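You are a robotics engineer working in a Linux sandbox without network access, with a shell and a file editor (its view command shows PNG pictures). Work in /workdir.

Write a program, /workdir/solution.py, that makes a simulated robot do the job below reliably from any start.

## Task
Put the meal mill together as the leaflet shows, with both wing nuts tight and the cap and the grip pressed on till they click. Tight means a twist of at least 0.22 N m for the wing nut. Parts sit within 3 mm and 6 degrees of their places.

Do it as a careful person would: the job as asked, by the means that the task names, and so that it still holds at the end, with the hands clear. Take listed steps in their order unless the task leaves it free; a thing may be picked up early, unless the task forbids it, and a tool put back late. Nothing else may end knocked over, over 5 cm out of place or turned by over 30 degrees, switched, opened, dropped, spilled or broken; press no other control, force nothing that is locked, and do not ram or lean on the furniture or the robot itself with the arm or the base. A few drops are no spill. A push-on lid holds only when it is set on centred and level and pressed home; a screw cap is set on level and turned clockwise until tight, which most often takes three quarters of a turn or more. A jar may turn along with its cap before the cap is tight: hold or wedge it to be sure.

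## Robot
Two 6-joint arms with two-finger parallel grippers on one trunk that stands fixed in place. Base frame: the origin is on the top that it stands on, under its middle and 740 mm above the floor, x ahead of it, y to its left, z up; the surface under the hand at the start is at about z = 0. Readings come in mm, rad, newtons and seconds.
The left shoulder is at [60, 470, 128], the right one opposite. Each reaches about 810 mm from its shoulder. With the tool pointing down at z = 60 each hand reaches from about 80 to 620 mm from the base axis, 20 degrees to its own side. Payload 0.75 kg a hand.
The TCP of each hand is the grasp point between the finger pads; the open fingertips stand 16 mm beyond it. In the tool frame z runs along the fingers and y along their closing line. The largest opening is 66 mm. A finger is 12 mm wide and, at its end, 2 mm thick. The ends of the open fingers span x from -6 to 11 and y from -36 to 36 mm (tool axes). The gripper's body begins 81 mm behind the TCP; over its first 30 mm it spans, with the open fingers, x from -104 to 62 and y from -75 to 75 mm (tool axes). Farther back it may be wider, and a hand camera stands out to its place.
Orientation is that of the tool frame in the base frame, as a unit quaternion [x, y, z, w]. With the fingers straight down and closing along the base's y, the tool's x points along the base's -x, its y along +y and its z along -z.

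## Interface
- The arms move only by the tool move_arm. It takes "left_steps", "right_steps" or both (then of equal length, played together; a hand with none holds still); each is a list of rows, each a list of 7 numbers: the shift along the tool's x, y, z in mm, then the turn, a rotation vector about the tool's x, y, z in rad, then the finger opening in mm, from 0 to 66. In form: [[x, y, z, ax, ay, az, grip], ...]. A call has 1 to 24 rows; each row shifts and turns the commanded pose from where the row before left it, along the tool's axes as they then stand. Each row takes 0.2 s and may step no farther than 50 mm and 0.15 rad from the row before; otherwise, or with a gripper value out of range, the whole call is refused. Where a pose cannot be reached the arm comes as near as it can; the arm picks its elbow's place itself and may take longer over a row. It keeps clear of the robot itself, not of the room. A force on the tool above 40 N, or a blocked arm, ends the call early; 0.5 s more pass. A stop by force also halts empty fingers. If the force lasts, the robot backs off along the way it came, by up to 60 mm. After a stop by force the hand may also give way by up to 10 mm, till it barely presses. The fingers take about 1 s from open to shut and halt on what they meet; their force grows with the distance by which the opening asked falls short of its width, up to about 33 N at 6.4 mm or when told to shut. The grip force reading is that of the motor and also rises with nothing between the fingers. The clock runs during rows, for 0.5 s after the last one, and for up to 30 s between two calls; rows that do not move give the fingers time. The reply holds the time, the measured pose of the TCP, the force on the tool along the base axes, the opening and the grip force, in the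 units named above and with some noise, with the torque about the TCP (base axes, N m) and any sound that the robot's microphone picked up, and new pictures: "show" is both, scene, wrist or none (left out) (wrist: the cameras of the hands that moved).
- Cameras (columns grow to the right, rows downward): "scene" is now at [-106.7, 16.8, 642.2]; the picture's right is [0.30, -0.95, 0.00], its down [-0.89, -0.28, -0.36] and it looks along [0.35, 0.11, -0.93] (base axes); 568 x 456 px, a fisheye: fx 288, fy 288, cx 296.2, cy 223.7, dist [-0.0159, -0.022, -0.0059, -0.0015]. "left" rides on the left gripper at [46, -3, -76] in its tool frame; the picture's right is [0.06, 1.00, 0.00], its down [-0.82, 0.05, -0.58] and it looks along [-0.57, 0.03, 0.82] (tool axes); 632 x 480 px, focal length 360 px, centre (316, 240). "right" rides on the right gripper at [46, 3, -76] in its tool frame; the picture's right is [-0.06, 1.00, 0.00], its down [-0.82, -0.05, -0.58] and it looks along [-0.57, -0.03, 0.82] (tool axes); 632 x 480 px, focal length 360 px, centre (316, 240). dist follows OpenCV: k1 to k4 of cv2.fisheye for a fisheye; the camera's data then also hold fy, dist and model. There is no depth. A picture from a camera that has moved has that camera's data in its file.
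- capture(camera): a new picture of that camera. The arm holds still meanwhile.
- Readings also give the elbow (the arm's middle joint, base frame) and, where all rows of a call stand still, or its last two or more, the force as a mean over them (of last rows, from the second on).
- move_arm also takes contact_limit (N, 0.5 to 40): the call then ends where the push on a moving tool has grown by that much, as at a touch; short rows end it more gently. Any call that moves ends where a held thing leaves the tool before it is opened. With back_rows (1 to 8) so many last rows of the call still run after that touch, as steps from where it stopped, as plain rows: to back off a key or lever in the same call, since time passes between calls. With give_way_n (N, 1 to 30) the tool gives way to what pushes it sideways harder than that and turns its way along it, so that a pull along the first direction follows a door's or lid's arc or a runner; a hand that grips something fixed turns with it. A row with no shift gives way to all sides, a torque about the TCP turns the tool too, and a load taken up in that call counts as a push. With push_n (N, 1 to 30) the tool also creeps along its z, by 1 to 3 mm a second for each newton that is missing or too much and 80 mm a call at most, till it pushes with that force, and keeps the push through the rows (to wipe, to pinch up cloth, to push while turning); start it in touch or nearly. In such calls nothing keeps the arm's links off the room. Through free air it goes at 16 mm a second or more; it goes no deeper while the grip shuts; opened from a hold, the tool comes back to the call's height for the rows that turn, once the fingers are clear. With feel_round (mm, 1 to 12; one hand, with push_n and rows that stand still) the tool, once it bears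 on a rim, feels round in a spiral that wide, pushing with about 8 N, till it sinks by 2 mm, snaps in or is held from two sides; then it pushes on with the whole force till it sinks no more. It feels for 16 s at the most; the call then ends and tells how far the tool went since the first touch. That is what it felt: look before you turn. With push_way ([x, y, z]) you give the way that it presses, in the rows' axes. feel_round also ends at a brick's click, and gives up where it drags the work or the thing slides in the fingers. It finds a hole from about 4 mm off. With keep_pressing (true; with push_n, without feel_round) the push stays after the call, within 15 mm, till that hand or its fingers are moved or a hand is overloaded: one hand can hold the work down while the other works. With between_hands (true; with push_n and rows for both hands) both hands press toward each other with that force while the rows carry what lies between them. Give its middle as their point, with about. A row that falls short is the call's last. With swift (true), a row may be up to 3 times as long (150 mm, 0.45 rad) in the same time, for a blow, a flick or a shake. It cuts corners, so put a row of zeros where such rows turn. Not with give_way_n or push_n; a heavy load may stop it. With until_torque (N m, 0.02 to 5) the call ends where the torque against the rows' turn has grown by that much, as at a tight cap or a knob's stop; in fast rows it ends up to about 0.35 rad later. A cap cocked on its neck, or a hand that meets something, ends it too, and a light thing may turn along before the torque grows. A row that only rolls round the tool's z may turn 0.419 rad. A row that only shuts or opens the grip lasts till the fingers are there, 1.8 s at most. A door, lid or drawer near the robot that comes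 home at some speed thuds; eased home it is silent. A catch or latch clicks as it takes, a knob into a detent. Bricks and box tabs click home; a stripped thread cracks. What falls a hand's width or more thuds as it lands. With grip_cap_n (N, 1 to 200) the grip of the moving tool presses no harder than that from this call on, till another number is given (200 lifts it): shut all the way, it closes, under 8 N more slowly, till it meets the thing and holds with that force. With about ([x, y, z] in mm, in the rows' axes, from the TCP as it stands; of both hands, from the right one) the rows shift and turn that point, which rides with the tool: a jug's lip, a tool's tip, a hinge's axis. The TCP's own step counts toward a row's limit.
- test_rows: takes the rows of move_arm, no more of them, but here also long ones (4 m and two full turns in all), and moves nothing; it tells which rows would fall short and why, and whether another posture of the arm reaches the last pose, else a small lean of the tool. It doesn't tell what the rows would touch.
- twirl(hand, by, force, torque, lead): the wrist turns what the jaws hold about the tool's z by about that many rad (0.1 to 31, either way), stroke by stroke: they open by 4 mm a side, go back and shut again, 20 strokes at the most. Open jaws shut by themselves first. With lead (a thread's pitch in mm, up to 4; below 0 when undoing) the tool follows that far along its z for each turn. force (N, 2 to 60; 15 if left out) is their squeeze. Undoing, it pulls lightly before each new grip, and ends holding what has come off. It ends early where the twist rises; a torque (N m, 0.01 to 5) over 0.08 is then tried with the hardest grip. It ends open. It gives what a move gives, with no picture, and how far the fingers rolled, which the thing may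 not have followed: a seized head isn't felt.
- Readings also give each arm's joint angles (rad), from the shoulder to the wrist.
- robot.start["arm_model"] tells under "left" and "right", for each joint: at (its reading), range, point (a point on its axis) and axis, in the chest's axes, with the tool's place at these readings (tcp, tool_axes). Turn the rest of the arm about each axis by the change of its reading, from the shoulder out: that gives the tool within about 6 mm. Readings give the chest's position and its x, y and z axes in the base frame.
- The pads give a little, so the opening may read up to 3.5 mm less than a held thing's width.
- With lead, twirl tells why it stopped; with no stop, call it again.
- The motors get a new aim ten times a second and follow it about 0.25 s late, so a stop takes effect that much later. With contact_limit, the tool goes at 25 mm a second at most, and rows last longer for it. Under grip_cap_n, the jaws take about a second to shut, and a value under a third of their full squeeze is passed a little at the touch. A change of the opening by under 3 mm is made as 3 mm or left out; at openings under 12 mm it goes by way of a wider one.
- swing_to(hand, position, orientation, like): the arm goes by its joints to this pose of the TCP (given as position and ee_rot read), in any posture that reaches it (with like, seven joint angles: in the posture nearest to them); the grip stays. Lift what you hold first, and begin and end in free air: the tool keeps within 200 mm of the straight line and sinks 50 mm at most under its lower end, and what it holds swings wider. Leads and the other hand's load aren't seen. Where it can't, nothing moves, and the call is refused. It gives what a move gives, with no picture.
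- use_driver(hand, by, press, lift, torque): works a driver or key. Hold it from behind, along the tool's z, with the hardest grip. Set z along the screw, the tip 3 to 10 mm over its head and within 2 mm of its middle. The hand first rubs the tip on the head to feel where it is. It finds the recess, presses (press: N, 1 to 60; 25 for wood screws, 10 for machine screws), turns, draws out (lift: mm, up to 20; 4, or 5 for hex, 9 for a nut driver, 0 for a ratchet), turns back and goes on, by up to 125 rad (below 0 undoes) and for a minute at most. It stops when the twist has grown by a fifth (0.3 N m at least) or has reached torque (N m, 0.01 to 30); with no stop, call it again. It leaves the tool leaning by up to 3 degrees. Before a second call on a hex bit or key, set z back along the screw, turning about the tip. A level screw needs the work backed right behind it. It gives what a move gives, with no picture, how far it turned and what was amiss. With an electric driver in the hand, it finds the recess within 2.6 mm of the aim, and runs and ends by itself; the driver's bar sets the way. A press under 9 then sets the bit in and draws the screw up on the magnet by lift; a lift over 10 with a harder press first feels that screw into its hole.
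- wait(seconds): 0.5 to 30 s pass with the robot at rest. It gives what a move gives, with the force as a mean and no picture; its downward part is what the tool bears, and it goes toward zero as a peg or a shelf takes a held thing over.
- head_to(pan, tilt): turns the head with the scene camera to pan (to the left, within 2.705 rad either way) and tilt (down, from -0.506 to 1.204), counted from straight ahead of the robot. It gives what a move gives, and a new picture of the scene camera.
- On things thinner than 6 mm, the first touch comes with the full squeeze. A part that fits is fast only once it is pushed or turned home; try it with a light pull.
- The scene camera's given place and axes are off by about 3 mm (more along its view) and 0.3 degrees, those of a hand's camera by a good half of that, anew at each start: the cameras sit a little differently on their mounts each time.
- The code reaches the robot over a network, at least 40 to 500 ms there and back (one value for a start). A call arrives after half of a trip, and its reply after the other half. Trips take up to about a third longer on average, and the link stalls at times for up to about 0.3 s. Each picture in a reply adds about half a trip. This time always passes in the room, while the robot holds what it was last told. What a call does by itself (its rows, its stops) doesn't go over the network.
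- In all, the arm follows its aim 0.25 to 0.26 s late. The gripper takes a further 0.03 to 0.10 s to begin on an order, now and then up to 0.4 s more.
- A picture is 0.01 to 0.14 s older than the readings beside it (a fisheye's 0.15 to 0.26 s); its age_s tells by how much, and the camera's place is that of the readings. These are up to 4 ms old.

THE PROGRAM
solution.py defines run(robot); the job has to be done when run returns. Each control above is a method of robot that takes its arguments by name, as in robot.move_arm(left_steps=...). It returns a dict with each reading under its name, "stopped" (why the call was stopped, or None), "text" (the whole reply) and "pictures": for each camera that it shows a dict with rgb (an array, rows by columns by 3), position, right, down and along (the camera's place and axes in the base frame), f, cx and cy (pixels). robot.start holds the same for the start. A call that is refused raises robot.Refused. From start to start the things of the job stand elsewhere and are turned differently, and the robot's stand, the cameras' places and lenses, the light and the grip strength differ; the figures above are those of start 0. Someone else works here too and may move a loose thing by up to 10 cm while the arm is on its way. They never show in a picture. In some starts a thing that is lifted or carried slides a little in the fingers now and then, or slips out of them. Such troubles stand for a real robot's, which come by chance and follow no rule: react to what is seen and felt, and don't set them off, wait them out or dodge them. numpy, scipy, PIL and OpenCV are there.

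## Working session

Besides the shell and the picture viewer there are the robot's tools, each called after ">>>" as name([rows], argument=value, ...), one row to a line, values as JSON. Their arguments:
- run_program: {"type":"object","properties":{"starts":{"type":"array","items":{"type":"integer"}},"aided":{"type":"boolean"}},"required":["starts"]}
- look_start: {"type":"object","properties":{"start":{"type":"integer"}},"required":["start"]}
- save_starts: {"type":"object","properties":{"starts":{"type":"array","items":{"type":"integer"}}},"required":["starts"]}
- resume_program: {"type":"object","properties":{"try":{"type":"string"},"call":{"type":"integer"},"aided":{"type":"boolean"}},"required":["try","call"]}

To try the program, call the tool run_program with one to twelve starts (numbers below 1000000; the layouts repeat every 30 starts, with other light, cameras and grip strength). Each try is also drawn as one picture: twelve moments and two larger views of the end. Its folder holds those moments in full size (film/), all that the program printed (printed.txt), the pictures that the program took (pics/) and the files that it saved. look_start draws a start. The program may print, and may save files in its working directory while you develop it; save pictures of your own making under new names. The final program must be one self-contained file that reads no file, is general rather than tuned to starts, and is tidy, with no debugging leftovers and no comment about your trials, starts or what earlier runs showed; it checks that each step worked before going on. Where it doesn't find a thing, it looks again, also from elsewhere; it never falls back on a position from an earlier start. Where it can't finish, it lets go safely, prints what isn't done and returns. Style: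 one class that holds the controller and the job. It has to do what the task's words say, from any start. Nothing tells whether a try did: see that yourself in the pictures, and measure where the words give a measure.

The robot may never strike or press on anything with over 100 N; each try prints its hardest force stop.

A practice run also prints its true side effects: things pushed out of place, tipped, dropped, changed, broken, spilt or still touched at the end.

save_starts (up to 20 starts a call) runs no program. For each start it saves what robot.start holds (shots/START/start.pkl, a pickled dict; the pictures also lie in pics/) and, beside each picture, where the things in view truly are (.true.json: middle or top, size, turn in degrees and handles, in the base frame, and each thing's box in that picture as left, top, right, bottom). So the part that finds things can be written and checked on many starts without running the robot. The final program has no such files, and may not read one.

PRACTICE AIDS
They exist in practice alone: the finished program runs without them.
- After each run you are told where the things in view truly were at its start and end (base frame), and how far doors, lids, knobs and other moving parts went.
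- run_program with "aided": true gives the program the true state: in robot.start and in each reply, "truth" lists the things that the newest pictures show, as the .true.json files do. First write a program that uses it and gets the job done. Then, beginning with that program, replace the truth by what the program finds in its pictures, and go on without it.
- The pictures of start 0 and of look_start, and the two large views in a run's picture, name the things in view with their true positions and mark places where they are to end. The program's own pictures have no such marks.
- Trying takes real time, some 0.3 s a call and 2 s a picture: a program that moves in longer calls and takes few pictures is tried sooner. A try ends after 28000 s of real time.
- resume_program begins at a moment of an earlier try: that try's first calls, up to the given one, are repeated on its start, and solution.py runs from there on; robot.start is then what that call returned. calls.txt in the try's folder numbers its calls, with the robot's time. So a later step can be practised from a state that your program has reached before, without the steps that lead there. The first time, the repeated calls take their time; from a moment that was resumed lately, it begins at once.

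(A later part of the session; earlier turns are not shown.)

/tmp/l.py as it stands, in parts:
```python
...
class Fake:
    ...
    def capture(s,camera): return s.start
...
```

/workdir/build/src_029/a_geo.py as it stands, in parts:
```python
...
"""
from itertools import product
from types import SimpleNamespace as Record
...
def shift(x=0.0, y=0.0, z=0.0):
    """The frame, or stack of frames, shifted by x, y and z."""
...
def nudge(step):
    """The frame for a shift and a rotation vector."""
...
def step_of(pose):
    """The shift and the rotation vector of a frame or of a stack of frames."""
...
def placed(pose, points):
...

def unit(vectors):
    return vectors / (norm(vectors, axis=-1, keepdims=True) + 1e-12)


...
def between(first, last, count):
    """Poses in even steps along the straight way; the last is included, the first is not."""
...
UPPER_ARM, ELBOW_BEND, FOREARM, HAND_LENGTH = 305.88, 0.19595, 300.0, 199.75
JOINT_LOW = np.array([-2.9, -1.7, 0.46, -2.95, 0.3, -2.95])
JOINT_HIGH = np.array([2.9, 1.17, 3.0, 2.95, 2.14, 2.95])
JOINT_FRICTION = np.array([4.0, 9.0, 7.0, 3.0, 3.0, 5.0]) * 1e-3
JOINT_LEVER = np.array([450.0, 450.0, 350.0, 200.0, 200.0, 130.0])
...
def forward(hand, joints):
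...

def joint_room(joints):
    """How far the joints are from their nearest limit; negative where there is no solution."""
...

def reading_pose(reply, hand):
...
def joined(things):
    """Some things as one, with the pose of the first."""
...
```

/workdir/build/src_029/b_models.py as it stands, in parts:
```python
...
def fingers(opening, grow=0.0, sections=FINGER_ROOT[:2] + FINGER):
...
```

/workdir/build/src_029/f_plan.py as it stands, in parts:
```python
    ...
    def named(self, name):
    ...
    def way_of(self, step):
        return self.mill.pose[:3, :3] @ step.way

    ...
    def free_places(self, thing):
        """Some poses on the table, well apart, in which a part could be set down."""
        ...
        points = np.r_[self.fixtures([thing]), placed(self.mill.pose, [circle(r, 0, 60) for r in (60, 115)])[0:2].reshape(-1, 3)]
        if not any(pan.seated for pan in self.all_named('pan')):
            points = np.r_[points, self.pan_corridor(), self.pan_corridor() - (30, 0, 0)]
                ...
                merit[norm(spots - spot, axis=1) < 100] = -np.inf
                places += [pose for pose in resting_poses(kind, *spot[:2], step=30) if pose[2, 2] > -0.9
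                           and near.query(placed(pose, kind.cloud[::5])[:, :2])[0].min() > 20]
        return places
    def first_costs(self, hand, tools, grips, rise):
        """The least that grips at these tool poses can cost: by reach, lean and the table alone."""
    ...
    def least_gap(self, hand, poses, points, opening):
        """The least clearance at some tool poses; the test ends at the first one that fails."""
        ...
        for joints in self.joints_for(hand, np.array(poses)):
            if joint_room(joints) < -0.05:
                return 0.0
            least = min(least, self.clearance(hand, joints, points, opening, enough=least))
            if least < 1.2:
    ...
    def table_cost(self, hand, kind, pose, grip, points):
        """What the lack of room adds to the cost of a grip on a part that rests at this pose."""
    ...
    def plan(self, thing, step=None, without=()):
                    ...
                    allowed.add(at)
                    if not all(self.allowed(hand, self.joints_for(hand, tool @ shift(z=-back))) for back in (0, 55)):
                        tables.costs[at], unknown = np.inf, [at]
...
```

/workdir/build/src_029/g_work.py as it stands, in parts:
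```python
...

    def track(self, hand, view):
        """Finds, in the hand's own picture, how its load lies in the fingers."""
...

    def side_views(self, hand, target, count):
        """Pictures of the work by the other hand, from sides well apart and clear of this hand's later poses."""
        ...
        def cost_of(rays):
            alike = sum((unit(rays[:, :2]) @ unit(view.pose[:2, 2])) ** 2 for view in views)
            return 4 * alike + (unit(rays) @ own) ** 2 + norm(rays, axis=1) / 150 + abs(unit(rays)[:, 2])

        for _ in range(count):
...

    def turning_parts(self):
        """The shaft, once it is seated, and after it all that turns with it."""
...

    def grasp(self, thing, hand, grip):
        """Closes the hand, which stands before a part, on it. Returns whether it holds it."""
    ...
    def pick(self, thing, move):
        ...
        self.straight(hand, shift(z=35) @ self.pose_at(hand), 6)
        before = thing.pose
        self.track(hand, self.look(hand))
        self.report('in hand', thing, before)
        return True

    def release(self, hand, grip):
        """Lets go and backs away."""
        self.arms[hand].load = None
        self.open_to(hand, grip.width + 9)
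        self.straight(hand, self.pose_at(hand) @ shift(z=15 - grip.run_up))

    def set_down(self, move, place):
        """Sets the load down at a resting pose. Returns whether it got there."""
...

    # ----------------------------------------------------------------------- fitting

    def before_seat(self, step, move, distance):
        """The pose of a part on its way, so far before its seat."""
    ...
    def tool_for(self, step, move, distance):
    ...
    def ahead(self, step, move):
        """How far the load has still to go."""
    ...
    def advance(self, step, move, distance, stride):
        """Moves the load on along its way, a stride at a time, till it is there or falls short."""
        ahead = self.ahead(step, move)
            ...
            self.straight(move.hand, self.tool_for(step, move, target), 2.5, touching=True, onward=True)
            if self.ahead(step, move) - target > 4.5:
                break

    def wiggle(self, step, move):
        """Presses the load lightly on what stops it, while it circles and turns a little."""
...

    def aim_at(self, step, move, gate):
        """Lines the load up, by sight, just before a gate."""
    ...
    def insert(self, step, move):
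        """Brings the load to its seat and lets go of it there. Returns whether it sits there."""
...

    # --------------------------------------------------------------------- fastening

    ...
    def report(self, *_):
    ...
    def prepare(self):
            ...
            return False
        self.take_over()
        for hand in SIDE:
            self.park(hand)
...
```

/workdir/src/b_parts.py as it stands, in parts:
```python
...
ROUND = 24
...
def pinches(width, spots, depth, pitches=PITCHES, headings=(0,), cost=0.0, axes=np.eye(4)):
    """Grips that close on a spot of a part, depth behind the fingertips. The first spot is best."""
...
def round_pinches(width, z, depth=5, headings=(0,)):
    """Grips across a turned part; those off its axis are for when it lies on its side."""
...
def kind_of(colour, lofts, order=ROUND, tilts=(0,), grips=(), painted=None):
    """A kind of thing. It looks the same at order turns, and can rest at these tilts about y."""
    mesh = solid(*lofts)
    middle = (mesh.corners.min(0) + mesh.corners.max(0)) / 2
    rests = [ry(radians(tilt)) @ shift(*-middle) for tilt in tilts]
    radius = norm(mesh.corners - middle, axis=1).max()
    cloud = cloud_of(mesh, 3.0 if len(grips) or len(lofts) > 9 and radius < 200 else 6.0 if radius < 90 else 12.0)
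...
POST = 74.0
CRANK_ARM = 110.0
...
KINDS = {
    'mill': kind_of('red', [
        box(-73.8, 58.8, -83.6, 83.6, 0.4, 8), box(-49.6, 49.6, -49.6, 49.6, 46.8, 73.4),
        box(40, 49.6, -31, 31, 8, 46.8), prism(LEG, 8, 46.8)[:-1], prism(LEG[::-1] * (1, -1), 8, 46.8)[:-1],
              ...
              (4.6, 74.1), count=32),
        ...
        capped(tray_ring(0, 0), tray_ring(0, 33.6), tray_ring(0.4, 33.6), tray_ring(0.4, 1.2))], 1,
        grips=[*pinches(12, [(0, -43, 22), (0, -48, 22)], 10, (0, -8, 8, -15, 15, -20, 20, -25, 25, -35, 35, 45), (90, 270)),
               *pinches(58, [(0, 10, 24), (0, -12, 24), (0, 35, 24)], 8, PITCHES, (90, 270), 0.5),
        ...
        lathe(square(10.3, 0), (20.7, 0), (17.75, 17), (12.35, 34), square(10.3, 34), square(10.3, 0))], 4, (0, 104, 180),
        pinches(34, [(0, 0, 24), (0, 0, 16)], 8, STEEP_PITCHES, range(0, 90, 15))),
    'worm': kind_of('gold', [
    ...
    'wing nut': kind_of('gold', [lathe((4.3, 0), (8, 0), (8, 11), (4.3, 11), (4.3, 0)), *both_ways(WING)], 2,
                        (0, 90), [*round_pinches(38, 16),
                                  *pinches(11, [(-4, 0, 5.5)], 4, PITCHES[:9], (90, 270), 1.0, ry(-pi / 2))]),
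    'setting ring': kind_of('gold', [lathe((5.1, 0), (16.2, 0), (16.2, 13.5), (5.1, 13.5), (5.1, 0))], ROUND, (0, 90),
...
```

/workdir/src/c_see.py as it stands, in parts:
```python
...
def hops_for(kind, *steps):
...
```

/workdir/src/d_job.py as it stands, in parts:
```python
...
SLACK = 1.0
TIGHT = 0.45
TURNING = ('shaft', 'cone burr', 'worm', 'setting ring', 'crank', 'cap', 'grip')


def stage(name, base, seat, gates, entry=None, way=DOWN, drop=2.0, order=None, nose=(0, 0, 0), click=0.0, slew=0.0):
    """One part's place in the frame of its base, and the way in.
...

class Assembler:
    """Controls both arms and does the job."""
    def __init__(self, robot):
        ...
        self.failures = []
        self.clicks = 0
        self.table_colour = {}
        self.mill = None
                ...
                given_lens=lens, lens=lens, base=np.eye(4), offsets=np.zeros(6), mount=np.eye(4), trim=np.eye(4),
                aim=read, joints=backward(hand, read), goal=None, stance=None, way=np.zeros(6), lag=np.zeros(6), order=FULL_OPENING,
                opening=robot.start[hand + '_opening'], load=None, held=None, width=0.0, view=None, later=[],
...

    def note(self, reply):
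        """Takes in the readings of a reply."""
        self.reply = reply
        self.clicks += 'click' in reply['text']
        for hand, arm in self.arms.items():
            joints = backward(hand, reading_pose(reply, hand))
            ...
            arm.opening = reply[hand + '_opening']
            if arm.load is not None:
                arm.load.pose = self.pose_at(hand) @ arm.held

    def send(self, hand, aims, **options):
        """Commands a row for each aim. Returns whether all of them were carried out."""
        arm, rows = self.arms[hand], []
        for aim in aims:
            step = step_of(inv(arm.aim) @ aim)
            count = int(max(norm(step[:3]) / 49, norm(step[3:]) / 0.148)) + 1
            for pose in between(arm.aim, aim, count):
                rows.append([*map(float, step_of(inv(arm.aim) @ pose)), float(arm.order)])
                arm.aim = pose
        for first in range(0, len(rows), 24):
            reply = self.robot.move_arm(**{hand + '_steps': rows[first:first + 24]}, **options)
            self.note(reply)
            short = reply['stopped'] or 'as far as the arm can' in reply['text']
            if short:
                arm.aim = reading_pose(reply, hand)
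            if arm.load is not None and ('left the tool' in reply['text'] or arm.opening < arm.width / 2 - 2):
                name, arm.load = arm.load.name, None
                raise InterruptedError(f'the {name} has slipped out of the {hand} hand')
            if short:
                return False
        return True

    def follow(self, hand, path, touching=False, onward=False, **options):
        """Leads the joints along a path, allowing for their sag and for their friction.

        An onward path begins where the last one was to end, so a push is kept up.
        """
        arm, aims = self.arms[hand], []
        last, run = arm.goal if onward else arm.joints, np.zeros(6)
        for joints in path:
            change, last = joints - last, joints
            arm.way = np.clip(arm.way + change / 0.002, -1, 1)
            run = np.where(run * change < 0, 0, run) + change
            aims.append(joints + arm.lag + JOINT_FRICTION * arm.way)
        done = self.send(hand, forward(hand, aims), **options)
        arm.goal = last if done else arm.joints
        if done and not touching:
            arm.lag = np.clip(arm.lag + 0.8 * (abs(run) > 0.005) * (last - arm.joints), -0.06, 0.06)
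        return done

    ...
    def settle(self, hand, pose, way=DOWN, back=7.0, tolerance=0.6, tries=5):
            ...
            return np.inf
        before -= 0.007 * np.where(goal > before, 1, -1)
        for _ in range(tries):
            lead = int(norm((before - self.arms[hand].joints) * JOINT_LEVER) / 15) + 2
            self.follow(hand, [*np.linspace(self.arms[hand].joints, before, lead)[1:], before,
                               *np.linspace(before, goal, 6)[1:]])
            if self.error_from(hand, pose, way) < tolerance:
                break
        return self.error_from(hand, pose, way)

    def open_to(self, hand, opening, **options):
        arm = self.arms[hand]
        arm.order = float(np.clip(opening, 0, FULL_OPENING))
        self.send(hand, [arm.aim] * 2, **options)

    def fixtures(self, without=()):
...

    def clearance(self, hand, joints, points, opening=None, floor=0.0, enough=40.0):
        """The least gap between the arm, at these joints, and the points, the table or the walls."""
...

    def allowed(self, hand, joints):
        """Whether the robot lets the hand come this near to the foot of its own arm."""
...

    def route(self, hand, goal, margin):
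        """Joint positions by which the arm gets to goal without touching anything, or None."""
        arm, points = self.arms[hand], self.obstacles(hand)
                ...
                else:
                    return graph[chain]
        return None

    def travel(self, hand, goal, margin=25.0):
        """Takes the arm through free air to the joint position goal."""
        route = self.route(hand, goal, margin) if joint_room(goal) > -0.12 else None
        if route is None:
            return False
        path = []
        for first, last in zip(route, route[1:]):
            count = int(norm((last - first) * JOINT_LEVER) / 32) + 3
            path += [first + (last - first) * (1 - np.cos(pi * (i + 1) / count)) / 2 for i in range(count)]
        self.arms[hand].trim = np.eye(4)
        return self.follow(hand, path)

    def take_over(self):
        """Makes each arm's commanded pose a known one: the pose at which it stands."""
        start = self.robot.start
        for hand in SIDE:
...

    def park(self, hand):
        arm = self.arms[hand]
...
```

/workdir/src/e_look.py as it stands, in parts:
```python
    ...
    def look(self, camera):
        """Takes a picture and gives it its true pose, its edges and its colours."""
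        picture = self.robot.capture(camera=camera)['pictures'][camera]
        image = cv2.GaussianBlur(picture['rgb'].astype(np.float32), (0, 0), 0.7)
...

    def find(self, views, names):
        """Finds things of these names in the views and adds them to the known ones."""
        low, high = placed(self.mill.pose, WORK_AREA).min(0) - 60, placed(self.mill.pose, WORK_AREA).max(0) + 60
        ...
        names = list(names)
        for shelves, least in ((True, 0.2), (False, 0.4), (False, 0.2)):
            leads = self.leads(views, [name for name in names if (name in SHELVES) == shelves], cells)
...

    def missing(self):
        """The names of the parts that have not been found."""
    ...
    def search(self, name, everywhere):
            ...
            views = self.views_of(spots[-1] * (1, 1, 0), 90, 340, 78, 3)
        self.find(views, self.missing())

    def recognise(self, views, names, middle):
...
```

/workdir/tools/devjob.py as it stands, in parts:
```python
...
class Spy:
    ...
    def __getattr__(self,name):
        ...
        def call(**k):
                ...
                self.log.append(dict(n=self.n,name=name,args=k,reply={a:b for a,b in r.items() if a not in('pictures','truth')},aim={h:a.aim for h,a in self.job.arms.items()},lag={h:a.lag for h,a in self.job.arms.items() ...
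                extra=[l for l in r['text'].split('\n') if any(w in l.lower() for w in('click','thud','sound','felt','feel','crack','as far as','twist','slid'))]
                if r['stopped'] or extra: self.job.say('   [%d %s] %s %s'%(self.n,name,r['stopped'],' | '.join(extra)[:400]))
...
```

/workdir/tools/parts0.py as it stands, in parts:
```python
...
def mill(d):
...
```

```bash
cd /workdir && cp -r src build/src_030 && python - <<'E'
import sys
sys.path.insert(0,'tools'); from ed import *
# ---- joints
sub('a_geo',"""JOINT_LOW = np.array([-2.9, -1.7, 0.46, -2.95, 0.3, -2.95])
JOINT_HIGH = np.array([2.9, 1.17, 3.0, 2.95, 2.14, 2.95])
""","""JOINT_LOW = np.array([-2.9, -1.7, 0.5, -2.95, 0.3, -2.95])
JOINT_HIGH = np.array([2.9, 1.16, 2.95, 2.95, 2.13, 2.95])
JOINT_SPARE = 0.06
JOINT_STIFFNESS = np.array([240.0, 240.0, 230.0, 120.0, 120.0, 12.0])
""")
sub('a_geo',"""def joint_room(joints):""","""def bending(hand, joints, point, force):
    \"\"\"How far the joints give under a force at a point of the hand.\"\"\"
    held = placed(inv(forward(hand, joints)), point)
    moved = forward(hand, joints + 1e-4 * np.eye(6)) @ np.append(held, 1)
    return (moved[:, :3] - point) @ force / 0.1 / JOINT_STIFFNESS


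def joint_room(joints):""")
s=open('src/d_job.py').read().replace('-0.12','-JOINT_SPARE');open('src/d_job.py','w').write(s)
s=open('src/g_work.py').read().replace('> -0.12','> -JOINT_SPARE');open('src/g_work.py','w').write(s)
sub('f_plan',"if joint_room(joints) < -0.05:","if joint_room(joints) < -0.02:")
sub('d_job',"""            short = reply['stopped'] or 'as far as the arm can' in reply['text']
            if short:
                arm.aim = reading_pose(reply, hand)
""","""            short = reply['stopped'] or 'as far as the arm can' in reply['text']
            if short:
                arm.aim, arm.known = reading_pose(reply, hand) if reply['stopped'] else aims[first + 23:][:1] or arm.aim, False
""")
cut('d_job',"    def send(","    def follow(",'''    def send(self, hand, aims, **options):
        """Commands a row for each aim. Returns whether all of them were carried out."""
        arm, poses = self.arms[hand], [self.arms[hand].aim]
        for aim in aims:
            step = step_of(inv(poses[-1]) @ aim)
            poses += list(between(poses[-1], aim, int(max(norm(step[:3]) / 49, norm(step[3:]) / 0.148)) + 1))
        for first in range(0, len(poses) - 1, 24):
            batch = np.array(poses[first:first + 25])
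            rows = [[*step, float(arm.order)] for step in step_of(inv(batch[:-1]) @ batch[1:]).tolist()]
            reply = self.robot.move_arm(**{hand + '_steps': rows}, **options)
            self.note(reply)
            short = reply['stopped'] or 'as far as the arm can' in reply['text']
            arm.aim = reading_pose(reply, hand) if reply['stopped'] else batch[-1]
            arm.known = arm.known and not short
            if arm.load is not None and ('left the tool' in reply['text'] or arm.opening < arm.width / 2 - 2):
                name, arm.load = arm.load.name, None
                raise InterruptedError(f'the {name} has slipped out of the {hand} hand')
            if short:
                return False
        return True

    def regain(self, hand):
        """Makes the arm's commanded pose a known one, by a swing to where it stands."""
        arm = self.arms[hand]
        arm.lag, arm.way = arm.lag.clip(-0.015, 0.015), np.zeros(6)
        joints = np.clip(arm.joints + arm.lag, JOINT_LOW - JOINT_SPARE, JOINT_HIGH + JOINT_SPARE)
        aim = forward(hand, joints)
        with suppress(self.robot.Refused):
            self.note(self.robot.swing_to(hand=hand, position=aim[:3, 3].tolist(), like=np.insert(joints, 2, 0).tolist(),
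                                          orientation=Rotation.from_matrix(aim[:3, :3]).as_quat().tolist()))
            arm.aim, arm.known = aim, True

''')
sub('a_geo',"from itertools import product","from contextlib import suppress\nfrom itertools import product")
sub('d_job',"""        done = self.send(hand, forward(hand, aims), **options)
        arm.goal = last if done else arm.joints
        if done and not touching:
            arm.lag = np.clip(arm.lag + 0.8 * (abs(run) > 0.005) * (last - arm.joints), -0.06, 0.06)
""","""        aims = np.clip(aims, JOINT_LOW - JOINT_SPARE - 0.02, JOINT_HIGH + JOINT_SPARE)
        done = self.send(hand, forward(hand, aims), **options)
        arm.goal = last if done else arm.joints
        if done and not touching:
            arm.lag = np.clip(arm.lag + 0.8 * (abs(run) > 0.005) * (last - arm.joints), -0.04, 0.04)
""")
cut('d_job',"        before -= 0.007 *","    def open_to(",'''        before -= 0.007 * np.where(goal > before, 1, -1)
        arm, error = self.arms[hand], np.inf
        for _ in range(tries):
            lead, lag, last = int(norm((before - arm.joints) * JOINT_LEVER) / 15) + 2, arm.lag, error
            self.follow(hand, [*np.linspace(arm.joints, before, lead)[1:], before, *np.linspace(before, goal, 6)[1:]])
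            error = self.error_from(hand, pose, way)
            if error > max(2.5, 0.8 * last):
                arm.lag = lag
                break
            if error < tolerance:
                break
        return error

''')
sub('d_job',"def clearance(self, hand, joints, points, opening=None, floor=0.0, enough=40.0):","def clearance(self, hand, joints, points, opening=None, floor=0.0, enough=40.0, laden=True):")
sub('d_job',"""        if arm.load is not None:
            load = box_corners""","""        laden = laden and arm.load is not None
        if laden:
            load = box_corners""")
sub('d_job',"""        if arm.load is not None:
            inside =""","""        if laden:
            inside =""")
sub('f_plan',"self.clearance(hand, joints, points, opening, enough=least))","self.clearance(hand, joints, points, opening, enough=least, laden=False))")
cut('d_job',"    def allowed(","    def route(",'''    def allowed(self, hand, joints, ask=True):
        """Whether the robot lets the hand come this near to the foot of its own arm."""
        pose = forward(hand, joints + (0, -0.01, 0.02, 0, 0, 0))
        if norm((placed(pose, HAND_CLOUD) - SHOULDER[hand])[:, :2], axis=1).min() > 135:
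            return True
        row = [*step_of(inv(self.arms[hand].aim) @ pose).tolist(), 40.0]
        return ask and 'body' not in self.robot.test_rows(**{hand + '_steps': [row]})['text']

''')
cut('d_job',"    def travel(","    def park(",'''    def travel(self, hand, goal, margin=25.0):
        """Takes the arm through free air to the joint position goal."""
        if joint_room(goal) < -JOINT_SPARE:
            return False
        if not self.arms[hand].known:
            self.regain(hand)
        route = self.route(hand, goal, margin) or self.route(hand, goal, margin / 2.5)
        path = []
        for first, last in zip(route, route[1:]):
            count = int(norm((last - first) * JOINT_LEVER) / 32) + 3
            path += [first + (last - first) * (1 - np.cos(pi * (i + 1) / count)) / 2 for i in range(count)]
        self.arms[hand].trim = np.eye(4)
        return bool(path) and self.follow(hand, path)

''')
sub('d_job','''gets to goal without touching anything, or None."""''','''gets to goal without touching anything, if there are any."""''')
sub('d_job',"""                    return graph[chain]
        return None""","""                    return list(graph[chain])
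        return []""")
sub('d_job',"aim=read, joints=","aim=read, known=False, joints=")
sub('d_job',"self.clicks += 'click' in reply['text']","self.clicks += any(word in (reply.get('heard') or '') for word in ('click', 'snap'))")
sub('g_work',"        self.take_over()\n","")
sub('f_plan',"self.allowed(hand, self.joints_for(hand, tool @ shift(z=-back))) for back in (0, 55)):","self.allowed(hand, self.joints_for(hand, tool @ shift(z=-back)), len(allowed) < 30)\n                               for back in (0, 55)):")
sub('tools/devjob.py',"('click','thud',","('heard','click','thud',")
E
grep -n "heard" -r runs/029_start7/log.txt | head -3; python - <<'E'
import pickle
L=pickle.load(open('/workdir/runs/029_start7/calls.pkl','rb'))
print([(type(c['reply']['heard']),c['reply']['heard']) for c in L if 'heard' in c['reply']])
import glob
for f in glob.glob('/workdir/runs/0*/calls.pkl'):
    print(f[-20:-10],[c['reply']['heard'] for c in pickle.load(open(f,'rb')) if 'heard' in c['reply']])
E
```

```text
624:   [1543 move_arm] None heard: thud
[(<class 'str'>, 'snap'), (<class 'str'>, 'thud')]
029_start4 []
023_start0 []
30_start18 []
027_start0 []
018_start2 []
025_start1 []
026_start0 []
030_start4 []
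029_start2 []
028_start1 ['thud']
019_start2 []
029_start1 []
25_start15 []
029_start0 []
028_start0 ['thud']
030_start9 []
014_start0 []
016_start0 []
029_start7 ['snap', 'thud']
025_start7 []
020_start0 []
29_start13 ['thud']
021_start0 []
028_start2 []
024_start0 []
30_start28 []
030_start0 []
025_start3 []
30_start12 []
013_start0 []
022_start0 ['thud']
```

```bash
cd /workdir && python - <<'E'
import sys
sys.path.insert(0,'tools'); from ed import *
# ---- stages
sub('d_job',"""TIGHT = 0.45
TURNING = ('shaft', 'cone burr', 'worm', 'setting ring', 'crank', 'cap', 'grip')
""","""TIGHT = 0.5
THREAD_PITCH = 1.25
DROOP = shift(12) @ ry(radians(6.5)) @ shift(-12)
""")
cut('d_job',"def stage(","class Assembler",'''def stage(name, base, seat, gates, entry=None, way=DOWN, drop=2.0, order=None, nose=(0, 0, 0), click=0.0, slew=0.0,
          beyond=0.0, rest=np.eye(4)):
    """One part's place in the frame of its base, and the way in.

    Gates are the distances before the seat at which its nose has to find a close fit, and
    entry is where it is still clear of everything. Where it sticks, it is turned to and fro
    by slew. It may be let go drop mm before the seat, or is led against a stop by aiming
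    beyond it, or has to be pressed for its last click mm. Once let go, it moves by rest.
    """
    return Record(name=name, base=base, seat=seat, gates=gates, entry=entry or gates[0] + 24, way=np.array(way),
                  drop=drop, order=order or KINDS[name].order, nose=nose, click=click, slew=slew, beyond=beyond,
                  rest=rest)


STAGES = [
    stage('pan', 'mill', shift(-18.5, 0, 8.5) @ rz(-pi / 2), (89,), 104, (1.0, 0, 0), 0, nose=(0, 45, 34), beyond=6),
    stage('shaft', 'mill', shift(z=52), (22,), 57, nose=(0, 0, 38)),
    stage('cone burr', 'shaft', shift(z=28), (168, 138, 68), drop=20, slew=0.2),
    stage('worm', 'shaft', shift(z=62), (134, 104, 34), drop=12, slew=0.2),
    stage('ring burr', 'mill', shift(z=80) @ rz(pi / 2), (15,), 195, drop=6, slew=0.06),
    stage('hopper', 'mill', shift(z=99), (50, 10), 176, nose=(0, 0, 66), slew=0.02),
    stage('spacer', 'mill', shift(0, POST, 164.7), (43.5,)),
    stage('spacer', 'mill', shift(0, -POST, 164.7), (43.5,)),
    stage('bridge', 'mill', shift(z=184.7), (63.5, 23.5), slew=0.02),
    stage('bush', 'shaft', shift(z=132.7), (63.5, 33.5, 10)),
    stage('wing nut', 'mill', shift(0, POST, 202.5), (5.5,), 30, drop=0.5, order=ROUND),
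    stage('wing nut', 'mill', shift(0, -POST, 202.5), (5.5,), 30, drop=0.5, order=ROUND),
    stage('setting ring', 'shaft', shift(z=154.7), (41.5, 11.5)),
    stage('crank', 'shaft', shift(z=168.7), (27.5, 14.5), slew=0.14, rest=DROOP),
    stage('grip', 'crank', shift(CRANK_ARM, 0, 14), (31,), drop=0, click=5),
    stage('cap', 'shaft', shift(z=184), (12,), drop=0, click=4),
]


''')
sub('d_job',"        self.clicks = 0\n","        self.doubts = Counter()\n        self.clicks = 0\n")
sub('a_geo',"from contextlib","from collections import Counter\nfrom contextlib")
sub('d_job','''    def note(self, reply):
        """Takes in the readings of a reply."""
        self.reply = reply
        self.clicks += any(word in (reply.get('heard') or '') for word in ('click', 'snap'))
''','''    def listen(self, reply):
        self.clicks += any(word in (reply.get('heard') or '') for word in ('click', 'snap'))
        return reply

    def note(self, reply):
        """Takes in the readings of a reply."""
        self.reply = self.listen(reply)
''')
sub('e_look',"picture = self.robot.capture(camera=camera)['pictures'][camera]","picture = self.listen(self.robot.capture(camera=camera))['pictures'][camera]")
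sub('e_look','''    def find(self, views, names):
        """Finds things of these names in the views and adds them to the known ones."""''','''    def find(self, views, names, faintest=0.2):
        """Finds things of these names in the views and adds them to the known ones."""''')
sub('e_look',"(False, 0.4), (False, 0.2)):","(False, 0.4), (False, faintest)):")
sub('e_look',"        self.find(views, self.missing())\n","        self.find(views, self.missing(), 0.13)\n")
sub('e_look','''    def missing(self):''','''    def is_seated(self, name):
        return any(thing.seated for thing in self.all_named(name))

    def missing(self):''')
sub('f_plan',"        return self.mill.pose[:3, :3] @ step.way","        return self.named(step.base).pose[:3, :3] @ step.way")
sub('f_plan',"if not any(pan.seated for pan in self.all_named('pan')):","if not self.is_seated('pan'):")
# ---- parts
sub('b_parts',"pinches(12, [(0, -43, 22), (0, -48, 22)]","pinches(11, [(0, -50, 22), (0, -46, 22)]")
sub('b_parts',"pinches(34, [(0, 0, 24), (0, 0, 16)], 8,","pinches(37, [(0, 0, 13), (0, 0, 19)], 8,")
sub('b_parts','''It looks the same at order turns, and can rest at these tilts about y."""''','''It looks the same at order turns, and can rest at these tilts about y.

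    Those that are pairs also give a roll about its own axis; nothing is set down like that.
    """''')
sub('b_parts',"    rests = [ry(radians(tilt)) @ shift(*-middle) for tilt in tilts]\n","    rests = [ry(tilt) @ rz(roll) @ shift(*-middle) for tilt, roll in radians([np.r_[t, 0][:2] for t in tilts])]\n")
sub('b_parts',"""                        (0, 90), [*round_pinches(38, 16),
""","""                        (0, 90, 180, (90, 18), (90, -18)),
                        [*round_pinches(38, 16),
                         *pinches(37, [(0, 0, 16)], 7, (-84, -72, -60, 62, 72, 84), (-18, 18), 1.5),
""")
sub('b_parts',"                                  *pinches(11, [(-4, 0, 5.5)]","                         *pinches(11, [(-4, 0, 5.5)]")
sub('f_plan',"if pose[2, 2] > -0.9\n","if pose[2, 2] > -0.9 and abs(pose[2, 1]) < 0.1\n")
E
grep -n "wing nut" -A5 src/b_parts.py
```

```text
102:    'wing nut': kind_of('gold', [lathe((4.3, 0), (8, 0), (8, 11), (4.3, 11), (4.3, 0)), *both_ways(WING)], 2,
103-                        (0, 90, 180, (90, 18), (90, -18)),
104-                        [*round_pinches(38, 16),
105-                         *pinches(37, [(0, 0, 16)], 7, (-84, -72, -60, 62, 72, 84), (-18, 18), 1.5),
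106-                         *pinches(11, [(-4, 0, 5.5)], 4, PITCHES[:9], (90, 270), 1.0, ry(-pi / 2))]),
107-    'setting ring': kind_of('gold', [lathe((5.1, 0), (16.2, 0), (16.2, 13.5), (5.1, 13.5), (5.1, 0))], ROUND, (0, 90),
```

```bash
cd /workdir && python - <<'E'
import sys
sys.path.insert(0,'tools'); from ed import *
sub('b_parts',"(0, 90, 180, (90, 18), (90, -18))","(0, 90, (90, 18), (90, -18))")
G='g_work'
cut(G,"    def track(","    def side_views(",'''    def track(self, hand):
        """Finds, in a picture by the hand's own camera, how its load lies in the fingers. Returns the view."""
        arm, tool, view = self.arms[hand], self.pose_at(hand), self.look(hand)
        load, sigma, pinch = arm.load, (1.5, 0.5, 1.5, 0.02, 0.06, 0.03), tool @ shift(3, 0, 9)
        load.pose = tool @ arm.held
        slid, screens = Record(**vars(load)), [joined(self.seated_parts())]
        improve([view], load, sigma, pinch, hops_for(load.kind, (0, 2.5), (2, 2.5), (4, 0.1)), screens)
        if load.fit < 0.6:
            starts = [pinch @ shift(z=z) @ ry(tilt) @ inv(pinch) @ slid.pose
                      for z in (-5, 0, 5) for tilt in np.linspace(-0.6, 0.6, 13)]
            locate([view], slid, starts, 8, (3, 3, 3, 0.05, 0.05, 0.05), level=False, keep=5)
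            improve([view], slid, sigma, pinch, hops_for(load.kind, (4, 0.06)), screens)
            if slid.fit > load.fit + 0.06:
                load.pose, load.fit = slid.pose, slid.fit
        arm.held = inv(tool) @ load.pose
        return view

    def check_hold(self, hand):
        """Looks how far the load has shifted in the fingers and, if that is much, notes its new place."""
        arm = self.arms[hand]
        held, kind = arm.held, arm.load.kind
        self.track(hand)
        moved = norm(placed(arm.held, kind.cloud) - placed(held, kind.cloud), axis=1).mean()
        self.report('   hold moved %.1f' % moved, arm.load, self.pose_at(hand) @ held)
        if moved < 2 + kind.radius / 50:
            arm.held, arm.load.pose = held, self.pose_at(hand) @ held

''')
sub(G,"""            return 4 * alike + (unit(rays) @ own) ** 2 + norm(rays, axis=1) / 150 + abs(unit(rays)[:, 2])
""","""            return (4 * alike + (unit(rays) @ own) ** 2 + norm(rays, axis=1) / 150 + abs(unit(rays)[:, 2])
                    + self.random.uniform(0, 0.15, len(rays)))
""")
cut(G,"    def turning_parts(","    def grasp(",'''    def seated_parts(self, *without):
        return [thing for thing in self.things if thing.seated and not any(thing is other for other in without)]

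    def turning_parts(self):
        """What can turn and lean on the mill: the shaft, or later the crank, and then what rides on it."""
        names = ('crank', 'grip') if self.is_seated('crank') else ('shaft', 'cone burr', 'worm', 'setting ring')
        return [thing for name in names for thing in self.all_named(name) if thing.seated]

    def move_turning(self, pose):
        """Notes a new pose of the first turning part, for those on it too."""
        parts = self.turning_parts()
        change = pose @ inv(parts[0].pose)
        for part in parts:
            part.pose = change @ part.pose

    def right_turning(self):
        """Takes the shaft to stand in the middle of its bearing and of the bridge, and the crank to hang on it."""
        for first in self.turning_parts()[:1]:
            foot = self.mill.pose @ STAGES[1].seat
            x, y, z = placed(inv(foot), self.named('bridge').pose[:3, 3]) if self.is_seated('bridge') else (0, 0, 1)
            pose = foot @ nudge([0, 0, 0, -y / z, x / z, 0]) @ rz(heading_of(inv(foot) @ first.pose))
            self.move_turning(pose @ CRANK_STAGE.seat @ DROOP if first.name == 'crank' else pose)

    def fit_turning(self, views, group, screens):
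        """Fits the turning parts, joined as a group, to the views. Returns the freedom that they have."""
        if self.is_seated('crank'):
            pivot, sigma, kind = group.pose, (0.5, 0.5, 0.7, 0.03, 0.03, 0.1), KINDS['crank']
            hub = shift(*pivot[:3, 3])
            group.pose = max(hub @ rz(np.arange(-0.9, 0.91, 0.03)) @ inv(hub) @ pivot,
                             key=lambda pose: match(views, kind, pose, 5))
            pivot, hops = group.pose, hops_for(kind, (3, 0.04), (4, 0.03), (5, 0.025))
        else:
            lean = 0.004 if self.is_seated('bush') else 0.03
            headings = [np.arctan2(*view.pose[1::-1, 2]) for view in views[1:] or views]
            leans = (lean, lean if abs(np.sin(headings[0] - headings[-1])) > 0.4 else 0.0007)
            pivot, sigma = shift(*placed(group.pose, (0, 0, 15))) @ rz(headings[0]), (0.1, 0.1, 0.5, *leans, 0.1)
            hops = hops_for(KINDS['shaft'], *((3 + i, size * leans[i]) for size in (1.5, 0.7) for i in (0, 1)))
        freedom = loose(group, sigma, pivot)
        improve(views, group, sigma, pivot, hops, screens)
        return freedom

    def sight(self, hand, focus, thing=None, sides=2):
        """Fits the cameras, the turning parts and one more thing to pictures of the mill near a point.

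        The thing is the hand's load, or else a part that is given. Returns the views.
        """
        arm = self.arms[hand]
        arm.trim = np.eye(4)
        if thing is None:
            thing, sigma, views = arm.load, (2, 2, 2, 0.03, 0.03, 0.02), [self.track(hand)]
        else:
            sigma = (3, 3, 0.3, 0.003, 0.003, 0.02) if thing.name == 'pan' else (1, 1, 3, 0.02, 0.02, 0.1)
            views = [self.look(hand)]
        views += self.side_views(hand, focus, sides)
        self.right_turning()
        given, turning = views[0].pose, self.turning_parts()
        riding = any(thing is part for part in turning)
        groups = [joined(self.seated_parts(thing, *turning))]
        groups += [joined([part for part in turning if part is not thing])] if turning else []
        freedoms = [loose(view, (1, 1, 1, 0.004, 0.004, 0.004), shift(*focus)) for view in views]
        refine(views, groups[:1], freedoms, (6, 4, 3, 2), [*groups[1:], thing], focus)
        if turning:
            freedoms.append(self.fit_turning(views, groups[1], [groups[0], *[thing] * (not riding)]))
            self.move_turning(groups[1].pose)
        if thing is arm.load:
            thing.pose = views[0].pose @ inv(given) @ thing.pose
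        freedoms.append(loose(thing, sigma, shift(*middle_of(thing))))
        improve(views, thing, sigma, freedoms[-1].pivot, hops_for(thing.kind, (0, 2.5), (1, 2.5), (2, 2.5)), groups)
        freedoms = [loose(free.item, free.sigma, free.pivot, free.pivot @ free.rest) for free in freedoms]
        refine(views, [*groups, thing], freedoms, (9, 6, 4, 3, 2, 2), focus=focus)
        if turning:
            pose = thing.pose
            self.move_turning(groups[1].pose)
            thing.pose, turning[0].fit = pose, groups[1].fit
        tool = thing.pose @ inv(arm.held) if thing is arm.load else views[0].pose @ inv(arm.lens)
        arm.trim = inv(self.pose_at(hand)) @ tool
        return views

''')
cut(G,"        before = thing.pose\n        self.track(hand, self.look(hand))","    def release(",'''        before = thing.pose
        self.track(hand)
        self.report('in hand', thing, before)
        slid = norm(middle_of(thing) - placed(before, thing.kind.middle))
        if thing.fit < 0.48 + 0.12 * (slid > 7) - 0.07 * self.doubts[thing.name]:
            self.doubts[thing.name] += 1
            self.lower(move, move.origin)
            return False
        return True

''')
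cut(G,"    def set_down(","    # ----------------------------------------------------------------------- fitting",'''    def lower(self, move, place):
        """Lowers the load, which is over a resting pose, till it touches down, and lets go of it."""
        hand, arm = move.hand, self.arms[move.hand]
        thing, goal, usual = arm.load, place @ inv(arm.held), place @ move.grip.pose
        if thing.fit < 0.5 or not self.least_gap(hand, [shift(z=2) @ goal], self.fixtures([thing]), arm.width):
            lowest = [placed(pose, thing.kind.mesh.corners)[:, 2].min() for pose in (place, usual @ arm.held)]
            goal = shift(z=np.clip(lowest[0] - lowest[1], 0, 15)) @ usual
        self.straight(hand, shift(z=10) @ goal, 7)
        self.straight(hand, shift(z=-0.5) @ goal, 3, touching=True)
        self.report('set down', thing, place)
        self.release(hand, move.grip)
        thing.pose = place

    def set_down(self, move, place):
        """Carries the load to a resting pose and leaves it there. Returns whether it got there."""
        if not self.travel(move.hand, self.joints_for(move.hand, shift(z=40) @ place @ move.grip.pose)):
            return False
        self.track(move.hand)
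        self.lower(move, place)
        return True

    def put_away(self, move):
        """Sets the load down at a free spot, or else where it came from."""
        hand, thing, grip = move.hand, self.arms[move.hand].load, move.grip
        turns, points = rz(np.arange(thing.kind.order) * 2 * pi / thing.kind.order), self.fixtures([thing])
        places = np.concatenate([[move.origin], *(place @ turns for place in self.free_places(thing))])
        costs = self.first_costs(hand, (places @ grip.pose)[None], [grip], (0, 0, 40))[0] + (places[:, 2, 2] < 0.9)
        chosen = (places[i] for i in np.argsort(costs)[:200] if i and costs[i] < np.inf
                  and self.table_cost(hand, thing.kind, places[i], grip, points) < 1
                  and self.allowed(hand, self.joints_for(hand, places[i] @ grip.pose), False))
        if not any(self.set_down(move, place) for place in (*islice(chosen, 3), move.origin)):
            raise RuntimeError(f'there is no way to put the {thing.name} down')

''')
sub('a_geo',"from itertools import product","from itertools import islice, product")
sub('a_geo',"def unit(",'''def heading_of(pose):
    """The direction of a frame's x axis, seen from above."""
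    return np.arctan2(pose[1, 0], pose[0, 0])


def unit(''')
sub('d_job',"""click=4),
]
""","""click=4),
]
CRANK_STAGE = STAGES[-3]
""")
cut(G,"    def aim_at(","    # --------------------------------------------------------------------- fastening",'''    def astray(self, step, move):
        """How far the load's nose is beside its way."""
        offset = (self.arms[move.hand].load.pose - self.before_seat(step, move, self.ahead(step, move)))[:3]
        return norm(np.cross(offset @ np.append(step.nose, 1), self.way_of(step)))

    def has_room(self, step, move):
        """Whether the hand can get to the seat with the load as it lies in the fingers."""
        hand, arm = move.hand, self.arms[move.hand]
        tools = [self.tool_for(step, move, distance) for distance in (step.entry, step.gates[0], move.drop)]
        path, points = self.joints_for(hand, np.array(tools)), self.fixtures([arm.load])
        return (joint_room(path).min() > -JOINT_SPARE
                and all(self.clearance(hand, q, points, arm.width, enough=2, laden=False) > -2 for q in path))

    def aim_at(self, step, move, gate):
        """Lines the load up, by sight, just before a gate. Returns whether that worked."""
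        hand, way, arm = move.hand, self.way_of(step), self.arms[move.hand]
        for attempt in range(4):
            self.sight(hand, placed(self.before_seat(step, move, gate), step.nose))
            self.report('sighted', arm.load, self.before_seat(step, move, gate + 4))
            if gate != step.gates[0]:
                self.lead_shaft()
            if not self.has_room(step, move):
                return False
            fit = min(arm.load.fit, self.named('crank').fit if step.base == 'crank' else 1)
            error = self.error_from(hand, self.tool_for(step, move, self.ahead(step, move)))
            sure = error < 3 + attempt / 2 and fit > 0.5 - 0.08 * attempt
            miss = self.settle(hand, self.tool_for(step, move, gate + (4 if sure else 7)), way, 4.0)
            self.report('settled %.2f' % miss, arm.load, self.before_seat(step, move, gate + 4))
            if sure:
                return True
        return False

    def lead_shaft(self):
        """Takes it that the part which is threaded on the loose shaft leads it upright."""
        if not self.is_seated('bush'):
            self.right_turning()

    def pass_gate(self, step, move, gate):
        """Leads the load through a gate, and from the last one on to its seat. Returns whether it got there."""
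        hand, load, last = move.hand, self.arms[move.hand].load, gate == step.gates[-1]
        past = move.drop + step.click if last else gate - 9
        for attempt in range(4):
            if gate != step.gates[0] and not attempt:
                self.advance(step, move, gate + 3, 14)
            elif not self.aim_at(step, move, gate):
                break
            for wiggles in range(2):
                if wiggles:
                    self.wiggle(step, move)
                if self.advance(step, move, max(gate - 9, past), 5) and past < gate - 9:
                    self.advance(step, move, past - step.beyond, 10)
                self.check_hold(hand)
                short = self.ahead(step, move) - past
                self.report('gate %d/%d short %.1f' % (gate, wiggles, short), load, self.before_seat(step, move, gate))
                if short < -5.5 or self.astray(step, move) > 6 or load.fit < 0.25:
                    break
                if short < (4 if past < gate - 9 else 3):
                    self.lead_shaft()
                    return True
            back = max(8, gate + 6 - self.ahead(step, move))
            self.straight(hand, shift(*(-back * self.way_of(step))) @ self.pose_at(hand), 3, touching=True)
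        return False

    def seat_error(self, step, move, thing, sides):
        """Finds a part that was let go on the mill. Returns how far it stands off its seat."""
        sigma, screens = (1, 1, 3, 0.02, 0.02, 0.1), self.seated_parts()
        thing.pose = self.before_seat(step, move, 0) @ step.rest
        views = self.sight(move.hand, middle_of(thing), thing, sides)
        best = thing.fit + 0.08, thing.fit, thing.pose
        for distance in range(0, int(step.gates[0]) + 8, 6) if thing.fit < 0.62 else ():
            thing.pose = self.before_seat(step, move, distance) @ step.rest
            if thing.kind.order in (2, 4) and thing.name != 'bridge':
                best_turn(views, thing)
            refine(views, [thing], [loose(thing, sigma)], (9, 5, 3, 2), screens)
            best = max(best, (thing.fit, thing.fit, thing.pose), key=lambda trial: trial[0])
        _, thing.fit, thing.pose = best
        home = self.before_seat(step, move, 0) @ step.rest
        self.report('let go', thing, home)
        return max((home - thing.pose)[:3, 3] @ self.way_of(step), 25 * norm(np.cross(home[:3, 2], thing.pose[:3, 2])))

    def recover(self, thing):
        """Looks on the table for a part that was lost. Returns whether it is found."""
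        self.forget(thing)
        for everywhere in (False, True, False, True):
            self.search(thing.name, everywhere)
            for other in self.all_named(thing.name):
                if not (other.seated or other.sure):
                    self.inspect(other)
            if thing.name not in self.missing():
                return True
        return False

    def insert(self, step, move):
        """Brings the load to its seat and lets go of it there. Returns whether it sits there."""
        hand, arm = move.hand, self.arms[move.hand]
        thing, first = arm.load, step.gates[0]
        entry = shift(z=30 * step.way[0]) @ self.tool_for(step, move, step.entry)
        if not (self.has_room(step, move) and self.travel(hand, self.joints_for(hand, entry))):
            return False
        self.straight(hand, self.tool_for(step, move, step.entry))
        arm.later = [self.tool_for(step, move, distance) @ shift(z=-back)
                     for distance, back in ((step.entry, 0), (first, 0), (0, 0), (0, move.grip.run_up - 15))]
        if step.entry > first + 40:
            self.sight(hand, middle_of(thing), sides=1)
            self.report('entry', thing, self.before_seat(step, move, step.entry))
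        self.straight(hand, self.tool_for(step, move, first + 11), 5)
        for _ in range(3):
            gates = [gate for gate in step.gates if gate < self.ahead(step, move) + 3] or step.gates[-1:]
            try:
                if not all(self.pass_gate(step, move, gate) for gate in gates):
                    break
                if step.click:
                    self.push_home(hand, middle_of(thing), self.way_of(step), step.click + 6)
            except InterruptedError as slip:
                print(slip)
            self.release(hand, move.grip)
            for sides in (1, 2):
                error = self.seat_error(step, move, thing, sides)
                if thing.fit > 0.55:
                    break
            home = error < max(2.2, move.drop - 1) + step.click
            if thing.fit < 0.45 and self.recover(thing):
                return False
            if thing.fit < 0.45:
                if thing.fit < 0.25 or not home:
                    raise RuntimeError(f'the {thing.name} is lost')
                thing.pose = self.before_seat(step, move, 0) @ step.rest
                self.things.append(thing)
            if home:
                thing.seated = True
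                return True
            self.open_to(hand, move.grip.width + 12)
            if not self.grasp(thing, hand, move.grip):
                return False
        self.straight(hand, self.tool_for(step, move, step.entry), 5, touching=True)
        self.straight(hand, entry)
        return False

''')
sub(G,'''till it is there or falls short."""''','''till it falls short. Returns whether it got there."""''')
sub(G,"""            if self.ahead(step, move) - target > 4.5:
                break
""","""            if self.ahead(step, move) - target > 4.5:
                return False
        return True
""")
E
sed -n '/--- fastening/,$p' src/g_work.py | head -5
```

```text
    # --------------------------------------------------------------------- fastening

    def stand_over(self, thing, height, opening, offset=3.6):
        """Brings fingertips, as upright as can be, to a height on the axis of a part on the mill.
```

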